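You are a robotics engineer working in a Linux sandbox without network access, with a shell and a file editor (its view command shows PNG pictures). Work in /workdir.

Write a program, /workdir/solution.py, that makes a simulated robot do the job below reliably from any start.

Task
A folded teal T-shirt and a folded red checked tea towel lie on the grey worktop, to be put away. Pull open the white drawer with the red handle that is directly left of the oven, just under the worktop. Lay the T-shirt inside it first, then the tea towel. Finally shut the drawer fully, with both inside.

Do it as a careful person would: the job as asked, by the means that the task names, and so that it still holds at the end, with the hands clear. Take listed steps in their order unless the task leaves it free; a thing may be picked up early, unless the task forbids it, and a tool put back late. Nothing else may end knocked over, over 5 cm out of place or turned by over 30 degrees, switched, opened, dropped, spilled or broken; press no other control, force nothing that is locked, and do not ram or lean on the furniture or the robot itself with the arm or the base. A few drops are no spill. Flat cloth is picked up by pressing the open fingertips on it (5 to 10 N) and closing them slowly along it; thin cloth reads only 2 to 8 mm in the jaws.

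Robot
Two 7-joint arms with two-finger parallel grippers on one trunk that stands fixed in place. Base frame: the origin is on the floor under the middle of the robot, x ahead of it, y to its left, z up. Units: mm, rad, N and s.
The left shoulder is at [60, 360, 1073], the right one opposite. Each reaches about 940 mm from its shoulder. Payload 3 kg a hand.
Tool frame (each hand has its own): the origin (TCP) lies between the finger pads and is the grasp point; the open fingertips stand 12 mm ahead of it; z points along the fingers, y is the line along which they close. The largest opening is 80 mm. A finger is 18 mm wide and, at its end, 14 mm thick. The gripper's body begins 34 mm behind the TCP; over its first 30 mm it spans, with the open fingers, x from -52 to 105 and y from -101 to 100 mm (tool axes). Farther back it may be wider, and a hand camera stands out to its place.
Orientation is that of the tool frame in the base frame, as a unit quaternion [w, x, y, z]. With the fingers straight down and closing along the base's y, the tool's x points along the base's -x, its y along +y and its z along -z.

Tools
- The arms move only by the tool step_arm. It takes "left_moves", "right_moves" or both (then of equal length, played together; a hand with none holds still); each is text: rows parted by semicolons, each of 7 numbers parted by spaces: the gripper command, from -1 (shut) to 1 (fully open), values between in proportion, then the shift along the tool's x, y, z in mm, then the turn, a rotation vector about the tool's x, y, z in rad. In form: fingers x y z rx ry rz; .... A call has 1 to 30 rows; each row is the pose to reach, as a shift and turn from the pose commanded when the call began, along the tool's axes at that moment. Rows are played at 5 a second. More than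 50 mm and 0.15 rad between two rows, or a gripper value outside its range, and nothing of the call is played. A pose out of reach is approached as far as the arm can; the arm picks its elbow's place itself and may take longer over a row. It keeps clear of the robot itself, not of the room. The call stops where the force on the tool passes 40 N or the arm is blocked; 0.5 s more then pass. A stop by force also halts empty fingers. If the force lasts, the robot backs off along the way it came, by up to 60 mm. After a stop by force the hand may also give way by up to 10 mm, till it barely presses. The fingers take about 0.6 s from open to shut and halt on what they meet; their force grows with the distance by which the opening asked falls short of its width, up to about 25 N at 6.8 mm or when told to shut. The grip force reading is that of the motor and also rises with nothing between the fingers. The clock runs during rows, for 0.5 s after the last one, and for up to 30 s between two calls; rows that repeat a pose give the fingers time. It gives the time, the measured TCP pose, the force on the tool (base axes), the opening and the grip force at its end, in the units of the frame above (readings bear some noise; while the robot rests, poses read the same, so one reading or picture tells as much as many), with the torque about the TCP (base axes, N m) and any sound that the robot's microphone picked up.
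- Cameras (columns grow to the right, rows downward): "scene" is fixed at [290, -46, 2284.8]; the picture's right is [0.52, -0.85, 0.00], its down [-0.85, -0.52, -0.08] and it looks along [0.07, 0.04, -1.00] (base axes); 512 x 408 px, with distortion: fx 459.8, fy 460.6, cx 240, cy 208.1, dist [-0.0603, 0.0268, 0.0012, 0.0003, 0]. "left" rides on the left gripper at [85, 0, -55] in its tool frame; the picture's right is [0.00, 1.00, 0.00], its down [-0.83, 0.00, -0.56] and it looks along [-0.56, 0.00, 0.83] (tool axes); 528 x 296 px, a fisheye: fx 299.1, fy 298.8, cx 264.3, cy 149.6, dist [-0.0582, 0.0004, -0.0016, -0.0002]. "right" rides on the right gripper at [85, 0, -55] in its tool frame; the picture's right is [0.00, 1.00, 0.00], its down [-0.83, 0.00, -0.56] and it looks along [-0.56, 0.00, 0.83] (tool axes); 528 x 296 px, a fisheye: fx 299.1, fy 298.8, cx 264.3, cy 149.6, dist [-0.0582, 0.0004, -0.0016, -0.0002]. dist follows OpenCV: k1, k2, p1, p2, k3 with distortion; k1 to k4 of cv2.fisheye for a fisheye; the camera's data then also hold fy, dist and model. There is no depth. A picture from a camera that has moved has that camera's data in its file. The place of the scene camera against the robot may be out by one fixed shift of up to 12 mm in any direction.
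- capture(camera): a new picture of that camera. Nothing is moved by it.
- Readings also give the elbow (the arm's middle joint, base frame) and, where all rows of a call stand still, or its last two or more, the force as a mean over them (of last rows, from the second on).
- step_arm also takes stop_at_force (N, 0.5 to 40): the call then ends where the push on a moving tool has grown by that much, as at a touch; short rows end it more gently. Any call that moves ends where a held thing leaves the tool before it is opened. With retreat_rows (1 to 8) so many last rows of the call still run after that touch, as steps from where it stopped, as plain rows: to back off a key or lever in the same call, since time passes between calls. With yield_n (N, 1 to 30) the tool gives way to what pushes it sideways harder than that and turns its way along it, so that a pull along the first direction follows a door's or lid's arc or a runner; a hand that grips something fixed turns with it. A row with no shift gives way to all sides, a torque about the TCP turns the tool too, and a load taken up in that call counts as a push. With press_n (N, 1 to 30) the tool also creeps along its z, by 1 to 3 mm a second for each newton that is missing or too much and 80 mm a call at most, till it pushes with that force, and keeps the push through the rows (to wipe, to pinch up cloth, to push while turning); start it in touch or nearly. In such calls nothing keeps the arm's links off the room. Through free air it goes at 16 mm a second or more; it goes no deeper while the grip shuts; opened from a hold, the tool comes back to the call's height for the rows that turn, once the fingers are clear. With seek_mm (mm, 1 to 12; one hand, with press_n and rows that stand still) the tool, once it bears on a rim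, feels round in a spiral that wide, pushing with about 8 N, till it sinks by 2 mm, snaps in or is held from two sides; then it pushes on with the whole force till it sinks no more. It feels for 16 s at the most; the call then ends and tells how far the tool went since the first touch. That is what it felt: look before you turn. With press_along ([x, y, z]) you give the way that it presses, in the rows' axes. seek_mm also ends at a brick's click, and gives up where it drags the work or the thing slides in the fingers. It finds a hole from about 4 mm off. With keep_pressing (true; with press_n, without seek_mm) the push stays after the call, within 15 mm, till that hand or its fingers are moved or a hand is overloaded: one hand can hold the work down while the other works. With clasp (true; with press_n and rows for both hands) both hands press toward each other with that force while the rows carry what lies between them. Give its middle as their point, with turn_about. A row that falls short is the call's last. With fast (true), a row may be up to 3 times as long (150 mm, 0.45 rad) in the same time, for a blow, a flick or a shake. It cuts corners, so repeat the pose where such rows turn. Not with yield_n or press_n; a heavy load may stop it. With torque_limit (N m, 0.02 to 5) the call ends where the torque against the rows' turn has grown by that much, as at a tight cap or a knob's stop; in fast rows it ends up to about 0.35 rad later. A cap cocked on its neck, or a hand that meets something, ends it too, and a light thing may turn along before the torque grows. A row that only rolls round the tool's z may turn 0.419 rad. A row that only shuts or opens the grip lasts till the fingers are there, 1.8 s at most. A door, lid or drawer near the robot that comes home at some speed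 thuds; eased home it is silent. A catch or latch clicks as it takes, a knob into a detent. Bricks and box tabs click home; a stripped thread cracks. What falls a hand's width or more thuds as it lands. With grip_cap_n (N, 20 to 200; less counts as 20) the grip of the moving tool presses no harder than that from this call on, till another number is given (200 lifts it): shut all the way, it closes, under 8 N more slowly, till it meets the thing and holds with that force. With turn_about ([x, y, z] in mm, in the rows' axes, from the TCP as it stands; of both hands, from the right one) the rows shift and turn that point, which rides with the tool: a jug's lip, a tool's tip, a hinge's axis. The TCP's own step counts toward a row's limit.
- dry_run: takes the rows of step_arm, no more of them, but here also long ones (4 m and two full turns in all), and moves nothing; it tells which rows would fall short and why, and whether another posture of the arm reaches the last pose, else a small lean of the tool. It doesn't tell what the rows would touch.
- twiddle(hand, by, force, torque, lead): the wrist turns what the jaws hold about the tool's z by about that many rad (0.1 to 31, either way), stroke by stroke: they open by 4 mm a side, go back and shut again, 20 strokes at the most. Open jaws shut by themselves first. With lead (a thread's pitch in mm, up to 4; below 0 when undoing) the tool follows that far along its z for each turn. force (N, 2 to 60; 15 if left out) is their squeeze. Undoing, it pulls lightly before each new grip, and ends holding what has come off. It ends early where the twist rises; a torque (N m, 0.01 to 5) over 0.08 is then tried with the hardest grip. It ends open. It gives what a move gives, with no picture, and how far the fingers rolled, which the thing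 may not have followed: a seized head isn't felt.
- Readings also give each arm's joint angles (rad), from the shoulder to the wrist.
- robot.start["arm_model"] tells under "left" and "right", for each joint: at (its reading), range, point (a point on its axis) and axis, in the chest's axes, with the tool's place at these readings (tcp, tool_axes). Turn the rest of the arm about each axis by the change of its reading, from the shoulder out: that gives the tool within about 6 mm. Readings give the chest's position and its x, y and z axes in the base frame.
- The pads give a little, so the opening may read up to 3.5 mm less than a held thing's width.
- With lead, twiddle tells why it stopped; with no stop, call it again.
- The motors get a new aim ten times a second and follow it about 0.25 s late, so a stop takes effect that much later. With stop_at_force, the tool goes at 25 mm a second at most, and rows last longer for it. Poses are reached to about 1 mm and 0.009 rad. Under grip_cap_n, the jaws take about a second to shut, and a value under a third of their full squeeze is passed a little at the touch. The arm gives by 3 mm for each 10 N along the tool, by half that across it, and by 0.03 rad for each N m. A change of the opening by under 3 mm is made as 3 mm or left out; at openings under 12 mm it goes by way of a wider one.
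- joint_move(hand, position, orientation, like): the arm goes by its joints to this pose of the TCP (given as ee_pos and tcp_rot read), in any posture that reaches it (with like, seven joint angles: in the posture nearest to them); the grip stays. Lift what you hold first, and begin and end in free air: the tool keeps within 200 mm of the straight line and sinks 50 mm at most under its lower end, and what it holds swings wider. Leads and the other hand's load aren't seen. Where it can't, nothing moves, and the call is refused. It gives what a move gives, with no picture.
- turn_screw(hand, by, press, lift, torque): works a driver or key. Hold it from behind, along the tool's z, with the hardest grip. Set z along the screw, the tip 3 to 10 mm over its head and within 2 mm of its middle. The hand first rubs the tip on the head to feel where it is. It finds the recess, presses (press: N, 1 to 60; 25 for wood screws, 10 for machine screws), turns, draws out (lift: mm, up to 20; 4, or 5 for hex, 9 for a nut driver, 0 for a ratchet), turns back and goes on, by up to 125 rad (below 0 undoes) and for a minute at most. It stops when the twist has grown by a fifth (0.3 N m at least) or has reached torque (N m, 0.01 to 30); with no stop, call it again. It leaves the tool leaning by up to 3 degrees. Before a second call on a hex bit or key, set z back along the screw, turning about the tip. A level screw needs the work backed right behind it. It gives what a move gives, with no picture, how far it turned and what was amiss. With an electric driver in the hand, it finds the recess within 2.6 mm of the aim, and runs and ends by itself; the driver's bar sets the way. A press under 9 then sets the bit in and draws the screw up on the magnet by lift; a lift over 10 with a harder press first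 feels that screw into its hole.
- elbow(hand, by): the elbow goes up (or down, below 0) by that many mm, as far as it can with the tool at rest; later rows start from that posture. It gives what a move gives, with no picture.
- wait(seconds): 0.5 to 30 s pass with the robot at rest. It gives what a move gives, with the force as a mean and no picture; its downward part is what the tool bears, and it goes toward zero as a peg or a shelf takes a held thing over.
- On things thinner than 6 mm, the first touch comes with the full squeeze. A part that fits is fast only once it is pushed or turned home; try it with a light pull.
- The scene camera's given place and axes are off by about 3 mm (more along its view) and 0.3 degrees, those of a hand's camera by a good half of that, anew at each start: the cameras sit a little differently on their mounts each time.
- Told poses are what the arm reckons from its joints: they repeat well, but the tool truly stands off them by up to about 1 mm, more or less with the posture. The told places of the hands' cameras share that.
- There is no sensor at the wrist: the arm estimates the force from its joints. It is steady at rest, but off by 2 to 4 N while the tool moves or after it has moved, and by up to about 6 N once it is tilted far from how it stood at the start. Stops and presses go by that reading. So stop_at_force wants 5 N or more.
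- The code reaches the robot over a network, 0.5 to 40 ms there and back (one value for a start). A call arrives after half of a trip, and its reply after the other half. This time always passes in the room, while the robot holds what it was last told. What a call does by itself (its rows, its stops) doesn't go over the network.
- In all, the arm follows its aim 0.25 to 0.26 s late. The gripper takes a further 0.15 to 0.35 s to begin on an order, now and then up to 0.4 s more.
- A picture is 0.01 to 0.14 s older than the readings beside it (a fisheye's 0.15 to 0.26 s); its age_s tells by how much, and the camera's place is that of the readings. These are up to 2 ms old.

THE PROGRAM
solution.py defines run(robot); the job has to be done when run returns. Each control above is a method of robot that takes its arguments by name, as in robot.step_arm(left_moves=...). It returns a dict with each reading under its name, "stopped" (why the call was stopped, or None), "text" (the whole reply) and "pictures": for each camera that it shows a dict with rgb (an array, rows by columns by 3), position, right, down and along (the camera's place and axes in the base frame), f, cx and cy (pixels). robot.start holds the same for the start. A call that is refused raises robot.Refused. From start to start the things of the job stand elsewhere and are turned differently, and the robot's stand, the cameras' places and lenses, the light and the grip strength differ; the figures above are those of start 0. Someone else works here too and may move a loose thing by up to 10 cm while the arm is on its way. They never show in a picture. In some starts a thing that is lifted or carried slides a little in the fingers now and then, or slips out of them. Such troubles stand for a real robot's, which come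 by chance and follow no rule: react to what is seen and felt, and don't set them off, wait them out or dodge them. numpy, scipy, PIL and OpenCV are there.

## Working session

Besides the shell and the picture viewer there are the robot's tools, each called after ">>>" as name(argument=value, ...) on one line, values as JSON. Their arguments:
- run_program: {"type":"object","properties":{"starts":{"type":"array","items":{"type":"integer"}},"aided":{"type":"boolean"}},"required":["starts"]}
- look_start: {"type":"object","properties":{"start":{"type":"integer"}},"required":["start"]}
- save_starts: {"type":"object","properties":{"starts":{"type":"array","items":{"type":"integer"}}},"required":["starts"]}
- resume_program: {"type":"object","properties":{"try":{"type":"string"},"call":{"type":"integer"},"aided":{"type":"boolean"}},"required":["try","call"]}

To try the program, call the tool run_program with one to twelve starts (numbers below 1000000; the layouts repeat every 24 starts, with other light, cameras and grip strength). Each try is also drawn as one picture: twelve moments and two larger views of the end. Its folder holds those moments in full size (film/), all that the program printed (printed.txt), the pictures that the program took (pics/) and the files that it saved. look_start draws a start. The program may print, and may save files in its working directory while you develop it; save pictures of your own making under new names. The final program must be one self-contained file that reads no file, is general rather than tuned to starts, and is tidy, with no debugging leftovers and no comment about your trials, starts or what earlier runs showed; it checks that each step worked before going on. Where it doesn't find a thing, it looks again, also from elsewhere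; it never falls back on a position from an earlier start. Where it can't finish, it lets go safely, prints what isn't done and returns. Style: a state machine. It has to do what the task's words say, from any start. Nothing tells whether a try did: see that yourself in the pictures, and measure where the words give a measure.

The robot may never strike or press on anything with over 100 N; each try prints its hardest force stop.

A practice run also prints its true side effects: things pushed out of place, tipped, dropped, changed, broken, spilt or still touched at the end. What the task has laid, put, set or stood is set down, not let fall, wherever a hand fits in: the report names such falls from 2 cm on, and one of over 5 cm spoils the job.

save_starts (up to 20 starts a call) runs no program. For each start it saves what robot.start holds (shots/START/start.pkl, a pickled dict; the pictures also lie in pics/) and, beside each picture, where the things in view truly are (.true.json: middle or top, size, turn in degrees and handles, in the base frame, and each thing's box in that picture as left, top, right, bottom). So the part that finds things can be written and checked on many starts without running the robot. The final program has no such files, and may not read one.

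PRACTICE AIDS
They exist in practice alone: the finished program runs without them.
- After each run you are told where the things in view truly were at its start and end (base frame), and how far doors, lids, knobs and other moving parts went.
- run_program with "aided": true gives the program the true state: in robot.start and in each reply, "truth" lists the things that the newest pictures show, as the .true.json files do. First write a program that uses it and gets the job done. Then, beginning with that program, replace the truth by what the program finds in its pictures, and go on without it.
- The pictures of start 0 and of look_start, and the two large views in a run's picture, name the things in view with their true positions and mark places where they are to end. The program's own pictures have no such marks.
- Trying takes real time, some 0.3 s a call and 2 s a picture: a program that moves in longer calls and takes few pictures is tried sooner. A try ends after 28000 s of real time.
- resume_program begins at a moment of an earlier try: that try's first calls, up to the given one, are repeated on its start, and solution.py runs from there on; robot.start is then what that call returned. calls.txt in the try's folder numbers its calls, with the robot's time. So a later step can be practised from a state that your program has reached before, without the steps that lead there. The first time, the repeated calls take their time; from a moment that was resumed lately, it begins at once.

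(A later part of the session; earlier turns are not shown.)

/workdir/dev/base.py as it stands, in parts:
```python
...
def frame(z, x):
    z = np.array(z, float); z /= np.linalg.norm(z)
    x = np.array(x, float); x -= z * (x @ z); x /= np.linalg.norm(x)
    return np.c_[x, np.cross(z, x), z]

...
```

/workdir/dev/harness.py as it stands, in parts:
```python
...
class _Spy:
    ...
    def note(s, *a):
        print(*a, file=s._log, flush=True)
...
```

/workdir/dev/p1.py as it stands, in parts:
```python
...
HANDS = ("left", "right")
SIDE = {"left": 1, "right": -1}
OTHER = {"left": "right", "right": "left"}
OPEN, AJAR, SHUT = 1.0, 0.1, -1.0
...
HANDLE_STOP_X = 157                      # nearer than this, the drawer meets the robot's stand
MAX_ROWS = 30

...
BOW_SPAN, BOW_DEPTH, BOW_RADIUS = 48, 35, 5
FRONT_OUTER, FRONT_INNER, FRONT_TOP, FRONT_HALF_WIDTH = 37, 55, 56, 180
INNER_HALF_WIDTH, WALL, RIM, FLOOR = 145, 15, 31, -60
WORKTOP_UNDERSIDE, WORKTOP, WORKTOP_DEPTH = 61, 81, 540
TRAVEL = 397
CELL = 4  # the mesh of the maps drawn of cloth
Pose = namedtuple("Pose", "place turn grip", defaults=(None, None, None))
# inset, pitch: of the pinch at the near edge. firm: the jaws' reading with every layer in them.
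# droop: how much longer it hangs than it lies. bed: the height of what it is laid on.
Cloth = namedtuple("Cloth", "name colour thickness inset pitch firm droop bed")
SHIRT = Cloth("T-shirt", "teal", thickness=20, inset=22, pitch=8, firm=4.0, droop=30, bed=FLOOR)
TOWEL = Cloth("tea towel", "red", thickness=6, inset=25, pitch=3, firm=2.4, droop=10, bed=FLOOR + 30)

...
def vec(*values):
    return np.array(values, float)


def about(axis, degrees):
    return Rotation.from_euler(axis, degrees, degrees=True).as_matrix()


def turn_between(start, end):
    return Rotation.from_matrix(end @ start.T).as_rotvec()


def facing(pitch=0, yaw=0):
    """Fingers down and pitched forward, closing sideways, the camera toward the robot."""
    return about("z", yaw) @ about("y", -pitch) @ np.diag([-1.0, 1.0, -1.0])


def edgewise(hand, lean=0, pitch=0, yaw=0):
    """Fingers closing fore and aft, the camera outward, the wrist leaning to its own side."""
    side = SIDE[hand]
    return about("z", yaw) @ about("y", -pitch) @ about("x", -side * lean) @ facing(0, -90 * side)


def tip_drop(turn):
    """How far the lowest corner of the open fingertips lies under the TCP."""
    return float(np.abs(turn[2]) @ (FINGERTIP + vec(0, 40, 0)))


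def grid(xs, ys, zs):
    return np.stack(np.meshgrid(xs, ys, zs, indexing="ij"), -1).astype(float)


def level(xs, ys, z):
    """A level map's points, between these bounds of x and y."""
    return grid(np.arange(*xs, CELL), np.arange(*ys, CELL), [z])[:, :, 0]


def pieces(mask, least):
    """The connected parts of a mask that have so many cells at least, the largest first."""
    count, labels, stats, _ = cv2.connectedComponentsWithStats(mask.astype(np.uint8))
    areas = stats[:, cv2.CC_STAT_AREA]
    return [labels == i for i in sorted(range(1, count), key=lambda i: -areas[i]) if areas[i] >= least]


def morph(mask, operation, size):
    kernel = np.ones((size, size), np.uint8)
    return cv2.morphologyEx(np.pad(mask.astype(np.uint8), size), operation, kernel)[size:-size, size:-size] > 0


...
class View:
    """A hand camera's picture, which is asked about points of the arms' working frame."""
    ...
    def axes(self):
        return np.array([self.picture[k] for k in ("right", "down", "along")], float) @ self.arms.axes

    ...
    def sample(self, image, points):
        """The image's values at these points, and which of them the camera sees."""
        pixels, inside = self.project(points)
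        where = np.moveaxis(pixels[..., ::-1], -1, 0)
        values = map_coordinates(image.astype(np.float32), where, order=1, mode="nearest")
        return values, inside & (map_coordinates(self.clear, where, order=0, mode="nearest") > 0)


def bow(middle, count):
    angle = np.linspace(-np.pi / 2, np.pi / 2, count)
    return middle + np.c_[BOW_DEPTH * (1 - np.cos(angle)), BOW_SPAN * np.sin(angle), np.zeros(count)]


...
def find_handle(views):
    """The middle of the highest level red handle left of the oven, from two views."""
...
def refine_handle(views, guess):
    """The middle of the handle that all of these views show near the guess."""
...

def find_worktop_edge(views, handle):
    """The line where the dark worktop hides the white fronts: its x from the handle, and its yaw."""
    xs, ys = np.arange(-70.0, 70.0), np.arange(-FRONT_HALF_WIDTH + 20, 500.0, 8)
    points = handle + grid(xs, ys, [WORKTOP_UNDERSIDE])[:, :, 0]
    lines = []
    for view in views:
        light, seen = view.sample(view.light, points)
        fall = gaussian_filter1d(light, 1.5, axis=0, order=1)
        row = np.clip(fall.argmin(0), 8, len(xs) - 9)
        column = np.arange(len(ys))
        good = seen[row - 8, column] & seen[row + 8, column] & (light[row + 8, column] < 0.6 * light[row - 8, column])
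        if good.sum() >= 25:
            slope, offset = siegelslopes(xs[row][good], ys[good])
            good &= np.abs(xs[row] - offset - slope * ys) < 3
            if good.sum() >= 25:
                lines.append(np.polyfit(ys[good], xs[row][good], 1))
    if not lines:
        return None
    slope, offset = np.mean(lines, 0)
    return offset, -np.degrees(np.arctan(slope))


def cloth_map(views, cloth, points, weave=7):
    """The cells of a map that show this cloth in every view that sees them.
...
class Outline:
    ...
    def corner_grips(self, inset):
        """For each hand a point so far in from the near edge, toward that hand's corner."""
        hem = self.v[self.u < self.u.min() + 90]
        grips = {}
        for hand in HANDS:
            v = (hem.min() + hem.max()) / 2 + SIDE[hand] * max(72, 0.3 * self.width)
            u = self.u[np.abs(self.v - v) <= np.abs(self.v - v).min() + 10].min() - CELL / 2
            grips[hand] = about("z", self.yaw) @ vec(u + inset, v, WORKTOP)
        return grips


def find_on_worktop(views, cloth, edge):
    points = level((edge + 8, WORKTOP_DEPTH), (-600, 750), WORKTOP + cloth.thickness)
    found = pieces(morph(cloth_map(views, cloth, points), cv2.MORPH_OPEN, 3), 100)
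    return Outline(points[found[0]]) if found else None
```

View /workdir/dev/t.png

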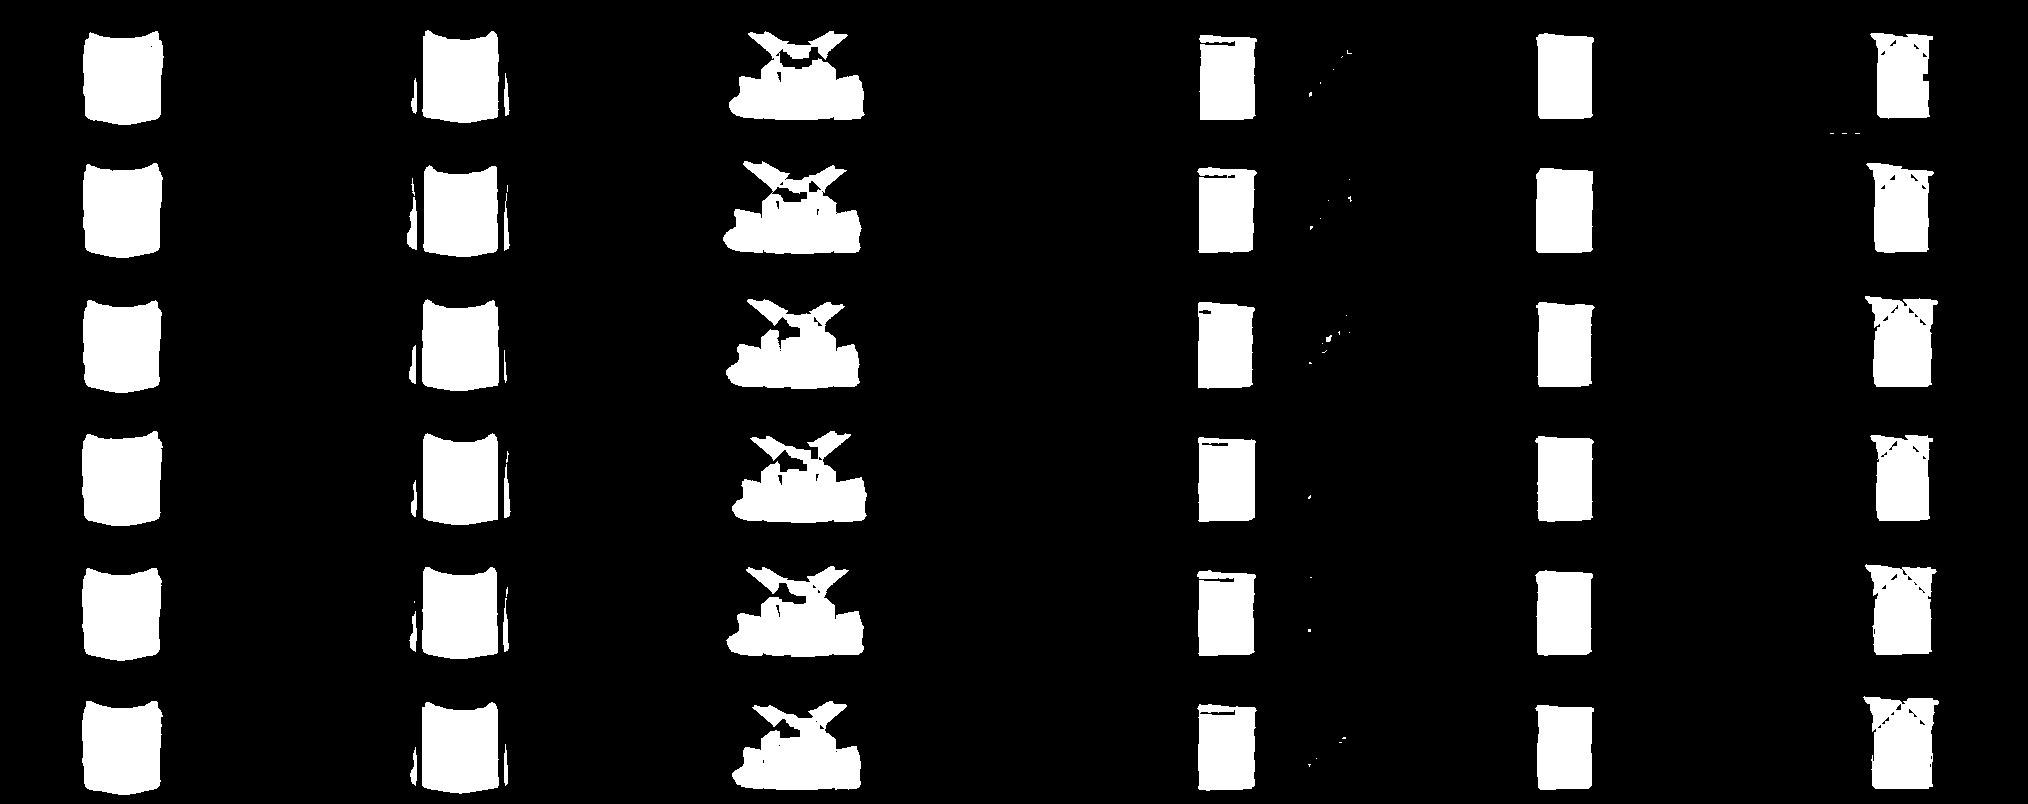

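```bash
cd /workdir/dev; python3 - <<'E'
s=open('p1.py').read()
s=s.replace('''# droop: how much longer it hangs than it lies. bed: the height of what it is laid on.
Cloth = namedtuple("Cloth", "name colour thickness inset pitch firm droop bed")
SHIRT = Cloth("T-shirt", "teal", thickness=20, inset=22, pitch=8, firm=4.0, droop=30, bed=FLOOR)
TOWEL = Cloth("tea towel", "red", thickness=6, inset=25, pitch=3, firm=2.4, droop=10, bed=FLOOR + 30)''',
'''# bed: the height of what it is laid on.
Cloth = namedtuple("Cloth", "name colour thickness inset pitch firm bed")
SHIRT = Cloth("T-shirt", "teal", thickness=20, inset=30, pitch=8, firm=4.0, bed=FLOOR)
TOWEL = Cloth("tea towel", "red", thickness=6, inset=28, pitch=3, firm=2.4, bed=FLOOR + 30)''')
s=s.replace("max(72, 0.3 * self.width)","max(72, 0.28 * self.width)")
s=s.replace('''def find_worktop_edge(''','''def find_on_runner(view):
    """How far the drawer is out, by where on its way the red bow shows against the white front."""
    outs = np.arange(-4.0, TRAVEL + 20, 2)
    bows = bow(np.zeros(3), 25)[3:-3] - outs[:, None, None] * vec(1, 0, 0)
    on, seen = view.sample(view.colours["red"], bows)
    beside = [view.sample(view.colours["red"], bows + vec(0, 0, step))[0] for step in (-12, 12)]
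    match = ((on - np.maximum(*beside)) * seen).sum(1) / np.maximum(seen.sum(1), 10)
    return float(outs[match > match.max() - 0.05].mean()) if match.max() > 0.7 else None


def find_worktop_edge(''')
s=s.replace('''        return grips

''','''        return grips

    def is_still_there(self, views, cloth):
        us, vs = (self.u.min() - 32, self.u.min() + 100), (self.v.min() + 16, self.v.max() - 16)
        points = level(us, vs, self.middle[2])
        shown = cloth_map(views, cloth, points @ about("z", self.yaw).T)
        depth = points[..., 0] - self.u.min()
        return shown[depth > 36].mean() > 0.92 and shown[depth < -12].mean() < 0.2

''')
s+='''

def find_in_drawer(views, cloth, front, edge):
    """The points inside the open part of the drawer that show this cloth."""
    points = level((front + 10, edge), (10 - INNER_HALF_WIDTH, INNER_HALF_WIDTH - 9), cloth.bed + cloth.thickness)
    return points[morph(cloth_map(views, cloth, points), cv2.MORPH_OPEN, 3)]


def find_on_rim(views, cloth, front, edge):
    """The points of the drawer's rim that this cloth lies on."""
    across = vec(-2, 2)
    sides = [grid(np.arange(front, edge - 15, CELL), side * (INNER_HALF_WIDTH + WALL / 2) + across, [RIM])[:, :, 0]
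             for side in (1, -1)]
    top = grid(front - (FRONT_INNER - FRONT_OUTER) / 2 + across, np.arange(-170, 171, CELL), [FRONT_TOP])[:, :, 0]
    covered = []
    for points in sides + [top.swapaxes(0, 1)]:
        shown = morph(cloth_map(views, cloth, points, weave=1).all(1, keepdims=True), cv2.MORPH_CLOSE, 5)
        covered += [points[run[:, 0], 0] for run in pieces(shown, 6)]
    return np.concatenate(covered or [np.zeros((0, 3))])
'''
open('p1.py','w').write(s)
E
cat > p2.py <<'E'


# ---------------------------------------------------------------------------- moving

class Arms:
    """Both arms, moved and read in an upright working frame."""

    def __init__(self, robot):
        self.robot = robot
        self.reading = dict(robot.start)
        self.origin, self.axes = np.zeros(3), np.eye(3)
        self.grip = {hand: OPEN for hand in HANDS}
        self.rest_joints = {hand: self.joints(hand) for hand in HANDS}

    def call(self, control, **arguments):
        reply = getattr(self.robot, control)(**arguments)
        self.reading.update(reply)
        return reply

    def to_frame(self, point):
        return (np.asarray(point, float) - self.origin) @ self.axes

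    def to_base(self, point):
        return self.origin + self.axes @ point

    def place(self, hand):
        return self.to_frame(self.reading[hand + "_ee_pos"])

    def turn(self, hand):
        return self.axes.T @ Rotation.from_quat(np.roll(self.reading[hand + "_tcp_rot"], -1)).as_matrix()

    def width(self, hand):
        return float(self.reading[hand + "_width"])

    def joints(self, hand):
        return [float(angle) for angle in self.reading[hand + "_joint angles"]]

    def look(self, hands=HANDS):
        return [View(self.call("capture", camera=hand)["pictures"][hand], self, hand) for hand in hands]

    def completed(self, hand, way):
        """The way from the hand's present pose on, with what a pose leaves out carried over."""
        poses = [Pose(self.place(hand), self.turn(hand), self.grip[hand])]
        for pose in way:
            poses.append(Pose(*(old if new is None else new for old, new in zip(poses[-1], pose))))
        return poses

    def text(self, hand, rows):
        place, turn = self.place(hand), self.turn(hand)
        numbers = [np.r_[r.grip, (r.place - place) @ turn, turn_between(turn, r.turn) @ turn] for r in rows]
        return ";".join(" ".join(f"{n:.4f}" for n in row) for row in numbers)

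    def is_at(self, hand, pose):
        return (np.linalg.norm(self.place(hand) - pose.place) < 12
                and np.linalg.norm(turn_between(self.turn(hand), pose.turn)) < 0.1)

    def can_reach(self, hand, way):
        moves = {hand + "_moves": self.text(hand, self.completed(hand, way)[1:])}
        return "every row is in reach" in self.robot.dry_run(**moves)["text"]

    def move(self, ways, pace=40, rest=0, **options):
        """Lead hands through their poses together, by `pace` mm a row; True if they got there."""
        ways = {hand: self.completed(hand, way) for hand, way in ways.items()}
        rows = {hand: [] for hand in ways}
        for legs in zip(*(zip(way, way[1:]) for way in ways.values())):
            turns = [turn_between(a.turn, b.turn) for a, b in legs]
            count = int(np.ceil(max([1e-6] + [np.linalg.norm(b.place - a.place) / pace for a, b in legs]
                                    + [np.linalg.norm(turn) / 0.11 for turn in turns])))
            for hand, (a, b), turn in zip(ways, legs, turns):
                rows[hand] += [Pose(a.place + s * (b.place - a.place),
                                    Rotation.from_rotvec(s * turn).as_matrix() @ a.turn,
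                                    a.grip + s * (b.grip - a.grip)) for s in np.arange(1, count + 1) / count]
        rows = {hand: row + row[-1:] * rest for hand, row in rows.items()}
        for first in range(0, len(next(iter(rows.values()))), MAX_ROWS):
            part = {hand: row[first:first + MAX_ROWS] for hand, row in rows.items()}
            if first and any(np.linalg.norm(part[hand][0].place - self.place(hand)) > 49 for hand in part):
                return False
            moves = {hand + "_moves": self.text(hand, part[hand]) for hand in part}
            reply = self.call("step_arm", **moves, **options)
            self.grip.update({hand: part[hand][-1].grip for hand in part})
            if reply["stopped"] or not all(self.is_at(hand, part[hand][-1]) for hand in part):
                return False
        return True

    def swing(self, hand, pose, like=None):
        """Go to a pose in free air by the joints, in a posture like the given or the resting one."""
        turn = Rotation.from_matrix(self.axes @ pose.turn).as_quat()
        try:
            self.call("joint_move", hand=hand, position=self.to_base(pose.place).tolist(),
                      orientation=np.roll(turn, 1).tolist(), like=like or self.rest_joints[hand])
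        except self.robot.Refused:
            return False
        return self.is_at(hand, pose)

    def travel(self, poses):
        """Take empty hands through free air; one that is held up on the way goes by its joints."""
        if self.move({hand: [pose] for hand, pose in poses.items()}, pace=45):
            return True
        goals = {hand: self.completed(hand, [pose])[-1] for hand, pose in poses.items()}
        for _ in range(2):
            for hand, goal in goals.items():
                if not self.is_at(hand, goal) and not self.move({hand: [goal]}):
                    self.swing(hand, goal)
        return all(self.is_at(hand, goal) for hand, goal in goals.items())

    def rise(self, height, hands=HANDS):
        """Lift hands straight up to this height at least."""
        low = [hand for hand in hands if self.place(hand)[2] < height - 5]
        return not low or self.move({hand: [Pose(np.r_[self.place(hand)[:2], height])] for hand in low})

    def set_grip(self, hands, grip):
        """Open or shut the fingers where they stand; a stop does not leave them half way."""
        for _ in range(3):
            if self.move({hand: [Pose(grip=grip)] for hand in hands}):
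                break

    def pinch(self, hands):
        """Press the open fingertips on cloth and shut them slowly along it."""
        self.move({hand: [Pose()] for hand in hands}, rest=6, press_n=PINCH_PRESS)
        for _ in range(5):
            steps = {hand: np.linspace(self.width(hand) / 40 - 1, SHUT, 6)[1:] for hand in hands}
            self.move({hand: [Pose(grip=grip) for grip in steps[hand]] for hand in hands},
                      rest=1, press_n=PINCH_PRESS)
            if not self.reading["stopped"] and max(map(self.width, hands)) < 30:
                break
E
sed -i 's/^MAX_ROWS = 30/MAX_ROWS = 30\nPINCH_PRESS = 8/' p1.py
cat > p3.py <<'E'


# ---------------------------------------------------------------------------- the job

class State(Enum):
    """Each state is run by the method of Job that has its name."""
    SURVEY = auto()
    TAKE_HANDLE = auto()
    PULL = auto()
    FIND = auto()
    PINCH = auto()
    GATHER = auto()
    LIFT = auto()
    CARRY = auto()
    LAY = auto()
    INSPECT = auto()
    PUSH = auto()
    VERIFY = auto()
    GIVE_UP = auto()
    DONE = auto()


MOST_VISITS = 8       # of one state, for one cloth
FREE_HEIGHT = 1060    # base frame: over the worktop and what lies on it
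SURVEY_SHIFTS = [(0, 0, 0), (0, -110, 20), (0, 110, 20), (-50, 0, 90), (60, -220, 60), (60, 220, 60)]
SEARCH_LINES = (260, -100, 80, 400, -260)
LEANS = (18, 23, 28)


class Job:
    def __init__(self, robot):
        self.arms = Arms(robot)
        self.visits = Counter()
        self.to_lay = [SHIRT, TOWEL]
        self.trouble = None
        self.edge = None             # x of the worktop's edge
        self.survey_poses = self.survey_views = self.surveyed_handle = None
        self.puller = None           # the hand that works the drawer
        self.puller_joints = None    # its posture over the open drawer's handle
        self.on_drawer = False
        self.out = 0.0               # how far the drawer is out
        self.is_open = False         # far enough to be filled
        self.cloth = self.outline = None
        self.holders = []            # the hands that hold the cloth
        self.spread = 0.0            # half the way between them
        self.hang = 0.0              # how far the cloth hangs down from them

    def run(self):
        state = State.SURVEY
        while state is not State.DONE:
            self.visits[state] += 1
            if self.visits[state] > MOST_VISITS:
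                state = self.fail(f"the step {state.name} failed again and again")
            try:
                state = getattr(self, state.name.lower())()
            except self.arms.robot.Refused as refusal:
                state = State.DONE if state is State.GIVE_UP else self.fail(f"a move was refused: {refusal}")

    def fail(self, trouble):
        self.trouble = trouble
        return State.GIVE_UP

    # ------------------------------------------------------------------------ the drawer

    def from_base(self, place, turn=None, grip=None):
        return Pose(self.arms.to_frame(place), None if turn is None else self.arms.axes.T @ turn, grip)

    def rise(self, hands=HANDS):
        return self.arms.rise(FREE_HEIGHT - self.arms.origin[2], hands)

    def park(self, hand):
        return self.arms.travel({hand: self.from_base(vec(430, SIDE[hand] * 400, 1100), grip=OPEN)})

    def look_at_fronts(self):
        self.rise()
        self.arms.travel({hand: self.from_base(*pose, OPEN) for hand, pose in self.survey_poses.items()})
        return self.arms.look()

    def survey(self):
        """Find the shut drawer's handle and the worktop's edge, from a new place each time."""
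        arms = self.arms
        if self.visits[State.SURVEY] > len(SURVEY_SHIFTS):
            return self.fail("the drawer's handle was not found or not gripped")
        shift = vec(*SURVEY_SHIFTS[self.visits[State.SURVEY] - 1])
        self.survey_poses = {"left": (vec(370, 160, 1100) + shift, facing(14)),
                             "right": (vec(360, -160, 980) + shift, facing(26))}
        self.survey_views = self.look_at_fronts()
        handle = find_handle(self.survey_views)
        line = None if handle is None else find_worktop_edge(self.survey_views, handle)
        if line is None:
            return State.SURVEY
        self.edge, yaw = line
        arms.origin, arms.axes = arms.to_base(handle), arms.axes @ about("z", yaw)
        self.surveyed_handle = arms.origin.copy()
        self.puller = "left" if arms.origin[1] < 0 else "right"
        self.out = 0.0
        return State.TAKE_HANDLE

    def farthest_out(self):
        return min(TRAVEL, (self.arms.origin[0] - HANDLE_STOP_X) / self.arms.axes[0, 0])

    def on_handle(self, out):
        """The grip on the handle: nearly level under the worktop, steeper near the robot."""
        return Pose(vec(-out, 0, 0), edgewise(self.puller, pitch=np.interp(out, (110, 220), (80, 45))))

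    def way_to_handle(self):
        """A pose over the handle, and one before it from which the fingers go straight on."""
        grip = self.on_handle(self.out)
        near = grip.place - np.clip(self.farthest_out() - self.out, 42, 110) * grip.turn[:, 2]
        over = vec(max(near[0], -self.farthest_out()), 0, 170)
        return Pose(over, edgewise(self.puller, pitch=45), AJAR), Pose(near, grip.turn, AJAR)

    def has_handle(self):
        return abs(self.arms.width(self.puller) - 2 * BOW_RADIUS) < 4

    def leave_handle(self):
        self.arms.set_grip([self.puller], AJAR)
        self.on_drawer = False
        over, near = self.way_to_handle()
        self.arms.move({self.puller: [near]}, pace=20)
        return self.arms.move({self.puller: [over]})

    def take_handle(self):
        arms, hand = self.arms, self.puller
        over, near = self.way_to_handle()
        self.park(OTHER[hand])
        if self.is_open:
            arms.swing(hand, over, self.puller_joints)
        if not (arms.travel({hand: over}) and arms.move({hand: [near]})):
            self.rise([hand])
            return State.TAKE_HANDLE
        view, = arms.look([hand])
        untouched = not self.visits[State.PULL] and len(self.to_lay) == 2
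        if untouched:
            handle = refine_handle(self.survey_views + [view], np.zeros(3))
            if handle is None:
                self.leave_handle()
                return State.SURVEY
            self.edge -= handle[0]
            arms.origin = arms.to_base(handle)
        else:
            out = find_on_runner(view)
            if out is not None and abs(out - self.out) > 8:
                self.out = out
        arrived = arms.move({hand: [self.on_handle(self.out)]}, pace=15)
        if arrived:
            self.on_drawer = True
            arms.move({hand: [Pose(grip=SHUT)]}, rest=3, yield_n=8)
        if not (arrived and self.has_handle()):
            self.leave_handle()
            return State.SURVEY if untouched else State.TAKE_HANDLE
        if untouched:
            arms.origin = arms.to_base(vec(0, 0, arms.place(hand)[2]))
        return State.PULL if self.to_lay else State.PUSH

    def slide(self, goal):
        """Move the gripped drawer along its runners; True if it got there."""
        arms, hand = self.arms, self.puller
        stops = [out for out in (110, 220) if min(self.out, goal) < out < max(self.out, goal)]
        stops = sorted(stops, reverse=bool(goal < self.out)) + [goal]
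        arrived = arms.move({hand: [self.on_handle(out) for out in stops]}, pace=20)
        self.out = -arms.place(hand)[0]
        return arrived and self.has_handle()

    def pull(self):
        self.slide(self.farthest_out())
        held = self.has_handle()
        if held and self.out < self.farthest_out() - 40:
            return State.PULL
        self.leave_handle()
        if not held:
            return State.TAKE_HANDLE
        self.is_open, self.puller_joints = True, self.arms.joints(self.puller)
        return State.INSPECT if self.cloth else State.FIND

    def push(self):
        """Slide the drawer in and ease it home; if something is in its way, open it again."""
        arms, hand = self.arms, self.puller
        self.is_open = False
        if self.out < 25 or self.slide(20):
            for force in (15, 25):
                arms.move({hand: [self.on_handle(-8)]}, pace=4, stop_at_force=force)
                self.out = -arms.place(hand)[0]
                if self.out < 1:
                    break
        if not self.has_handle():
            self.leave_handle()
            return State.TAKE_HANDLE
        if self.out > 4:
            return State.PULL
        self.leave_handle()
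        return State.VERIFY

    def verify(self):
        """From where the survey was made, the handle has to show just where it did then."""
        handle = find_handle(self.look_at_fronts())
        if handle is not None:
            self.out = self.arms.to_frame(self.surveyed_handle)[0] - handle[0]
            if self.out > 2.5:
                return State.TAKE_HANDLE
        print("The T-shirt and the tea towel are in the drawer, and it is shut.")
        return State.DONE

    # ------------------------------------------------------------------------ the cloth

    @property
    def front(self):
        """The x of the drawer front's inner face."""
        return FRONT_INNER - self.out

    def look_at_worktop(self, y):
        self.rise()
        self.arms.travel({hand: Pose(vec(self.edge + 25, y + SIDE[hand] * 160, WORKTOP + 215),
                                     edgewise(hand, pitch=20), OPEN) for hand in HANDS})
        return self.arms.look()

    def find(self):
        """Search the worktop for the next cloth, and end with both cameras over it."""
        self.cloth = self.to_lay[0]
        for y in sorted(SEARCH_LINES, key=lambda y: abs(y - 260 * (self.cloth is SHIRT))):
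            for _ in range(3):
                self.outline = find_on_worktop(self.look_at_worktop(y), self.cloth, self.edge)
                if self.outline is None or abs(self.outline.middle[1] - y) < 30:
                    break
                y = self.outline.middle[1]
            if self.outline is not None:
                return State.PINCH if self.outline.is_flat and self.visits[State.PINCH] < 3 else State.GATHER
        return self.fail(f"the {self.cloth.name} was not found")

    def pinch(self):
        """Pinch the cloth's near edge with both hands."""
        arms, cloth = self.arms, self.cloth
        grips = self.outline.corner_grips(cloth.inset)

        def over_grip(hand, lean, height):
            turn = edgewise(hand, lean, cloth.pitch, self.outline.yaw)
            return Pose(grips[hand] + vec(0, 0, tip_drop(turn) + height), turn, OPEN)

        lean = next((lean for lean in LEANS if all(
            arms.can_reach(hand, [over_grip(hand, lean, 80), over_grip(hand, lean - 2, -6)]) for hand in HANDS)), None)
        if lean is None:
            return State.GATHER
        if not (arms.move({hand: [over_grip(hand, lean, 80)] for hand in HANDS})
                and self.outline.is_still_there(arms.look(), cloth)):
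            return State.FIND
        if not arms.move({hand: [over_grip(hand, lean, 30), over_grip(hand, lean, 7)] for hand in HANDS}, pace=16):
            return State.FIND
        arms.pinch(HANDS)
        if min(map(arms.width, HANDS)) < cloth.firm:
            arms.set_grip(HANDS, OPEN)
            return State.FIND
        self.holders, self.hang = list(HANDS), self.outline.length
        self.spread = np.linalg.norm(arms.place("left") - arms.place("right")) / 2 - 4
        return State.LIFT

    def gather(self):
        return self.fail("gather")

    def middle(self):
        return np.mean([self.arms.place(hand) for hand in self.holders], axis=0)

    def lead(self, stations, pace):
        """Lead the holding hands through stations (x, y, z, lean, pitch); True if all went well."""
        arms = self.arms
        arrived = arms.move({hand: [Pose(vec(x, y + SIDE[hand] * self.spread, z), edgewise(hand, lean, pitch))
                                    for x, y, z, lean, pitch in stations] for hand in self.holders}, pace)
        emptied = [hand for hand in self.holders if arms.width(hand) < 0.5]
        for hand in emptied:
            self.holders.remove(hand)
        return arrived and not emptied

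    def lift(self):
        x, y, z = self.middle()
        top = WORKTOP + self.hang + 40
        stations = [(x + 10, y, WORKTOP + 160, 20, 25), (x + 10, y, top, 20, 50)]
        if self.lead([s for s in stations if s[2] > z] or stations[-1:], pace=35):
            return State.CARRY
        return State.LIFT if self.holders else State.FIND

    def carry(self):
        """Take the hanging cloth over the worktop to the drawer's middle line, then over the drawer."""
        top = WORKTOP + self.hang + 40
        if self.lead([(self.edge + 60, 0, top, 18, 45), (self.edge - 45, 0, top, 15, 35)], pace=30):
            return State.LAY
        return State.CARRY if self.holders else State.INSPECT

    def lay(self):
        """Set the cloth's far end down at the back, and lower the rest toward the front."""
        arms, edge, touch = self.arms, self.edge, self.cloth.bed + self.hang
        stations = [(edge - 45, 0, WORKTOP + self.hang - 45, 14, 28), (edge - 12, 0, touch, 12, 20),
                    (edge - 35, 0, touch - 70, 10, 10), (self.front + 50, 0, RIM, 4, -10)]
        z = self.middle()[2]
        if not self.lead([s for s in stations if s[2] < z] or stations[-1:], pace=25):
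            if self.holders and self.middle()[2] > RIM + 30:
                return State.LAY
        self.holders = []
        arms.set_grip(HANDS, 0.3)
        arms.move({hand: [Pose(arms.place(hand) + vec(20, 0, 110), edgewise(hand, 6, -5))] for hand in HANDS})
        return State.INSPECT

    def inspect(self):
        """The cloth has to show inside the drawer, and none on its rim or on the worktop."""
        arms = self.arms
        arms.travel({hand: Pose(vec(self.edge - 95, SIDE[hand] * 190, WORKTOP + 190), edgewise(hand, pitch=-5), OPEN)
                     for hand in HANDS})
        views = arms.look()
        inside = find_in_drawer(views, self.cloth, self.front, self.edge)
        on_rim = [find_on_rim(views, cloth, self.front, self.edge) for cloth in (SHIRT, TOWEL)]
        on_top = find_on_worktop(views, self.cloth, self.edge)
        print(self.cloth.name, "inside", len(inside), "rim", [len(r) for r in on_rim], "top", on_top and len(on_top.cells))
        if self.to_lay:
            self.to_lay.pop(0)
        self.visits = Counter({state: self.visits[state] for state in (State.PULL, State.PUSH)})
        return State.FIND if self.to_lay else State.TAKE_HANDLE

    # ------------------------------------------------------------------------ giving up

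    def give_up(self):
        print("Not done:", self.trouble)
        return State.DONE


def run(robot):
    Job(robot).run()
E
cat > e7.py <<'E'
def run(robot):
    robot = _Spy(robot); j = Job(robot)
    T = np.array(robot.truth["cooker side drawer"]["handles"][0]) if robot.truth else np.zeros(3)
    _trace(j, robot)
    def fake_find():
        j.cloth = j.to_lay[0]
        y = 260 if j.cloth is SHIRT else -100
        j.outline = find_on_worktop(j.look_at_worktop(y), j.cloth, j.edge)
        o = j.outline
        robot.note("outline", o.middle.round(), o.yaw, o.length, o.width, o.is_flat, o.corner_grips(0))
        if j.cloth is SHIRT: print("origin err", (j.arms.origin - T).round(1), "survey", (j.surveyed_handle - T).round(1), "edge", round(j.edge + j.arms.origin[0] - T[0], 1), "out", round(j.out))
        j.holders = list(HANDS); j.hang = o.length; j.spread = 82 if j.cloth is SHIRT else 68
        w = j.arms.width; j.arms.width = lambda h: max(w(h), 1)
        j.arms.move({h: [Pose(vec(88, y + SIDE[h] * j.spread, 200), edgewise(h, 18, 8), -1)] for h in HANDS})
        return State.LIFT
    j.find = _wrap(robot, "find", fake_find)
    j.run()
E
cat >> harness.py <<'E'
def _wrap(robot, name, f):
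    def g():
        robot.note("==== %s" % name); robot._states.append(name)
        return f()
    return g
def _trace(j, robot):
    robot._states = []
    for st in State:
        if st is not State.DONE: setattr(j, st.name.lower(), _wrap(robot, st.name.lower(), getattr(j, st.name.lower())))
    r = j.run
    def run2():
        r(); print(" ".join(robot._states), "t=%s" % j.arms.reading.get("time_s"))
    j.run = run2
E
cat p1.py p2.py p3.py harness.py e7.py > ../solution.py; python3 -c "import ast;ast.parse(open('/workdir/solution.py').read())"; python3 -m pyflakes ../solution.py 2>/dev/null | head
```

```text
(no output)
```

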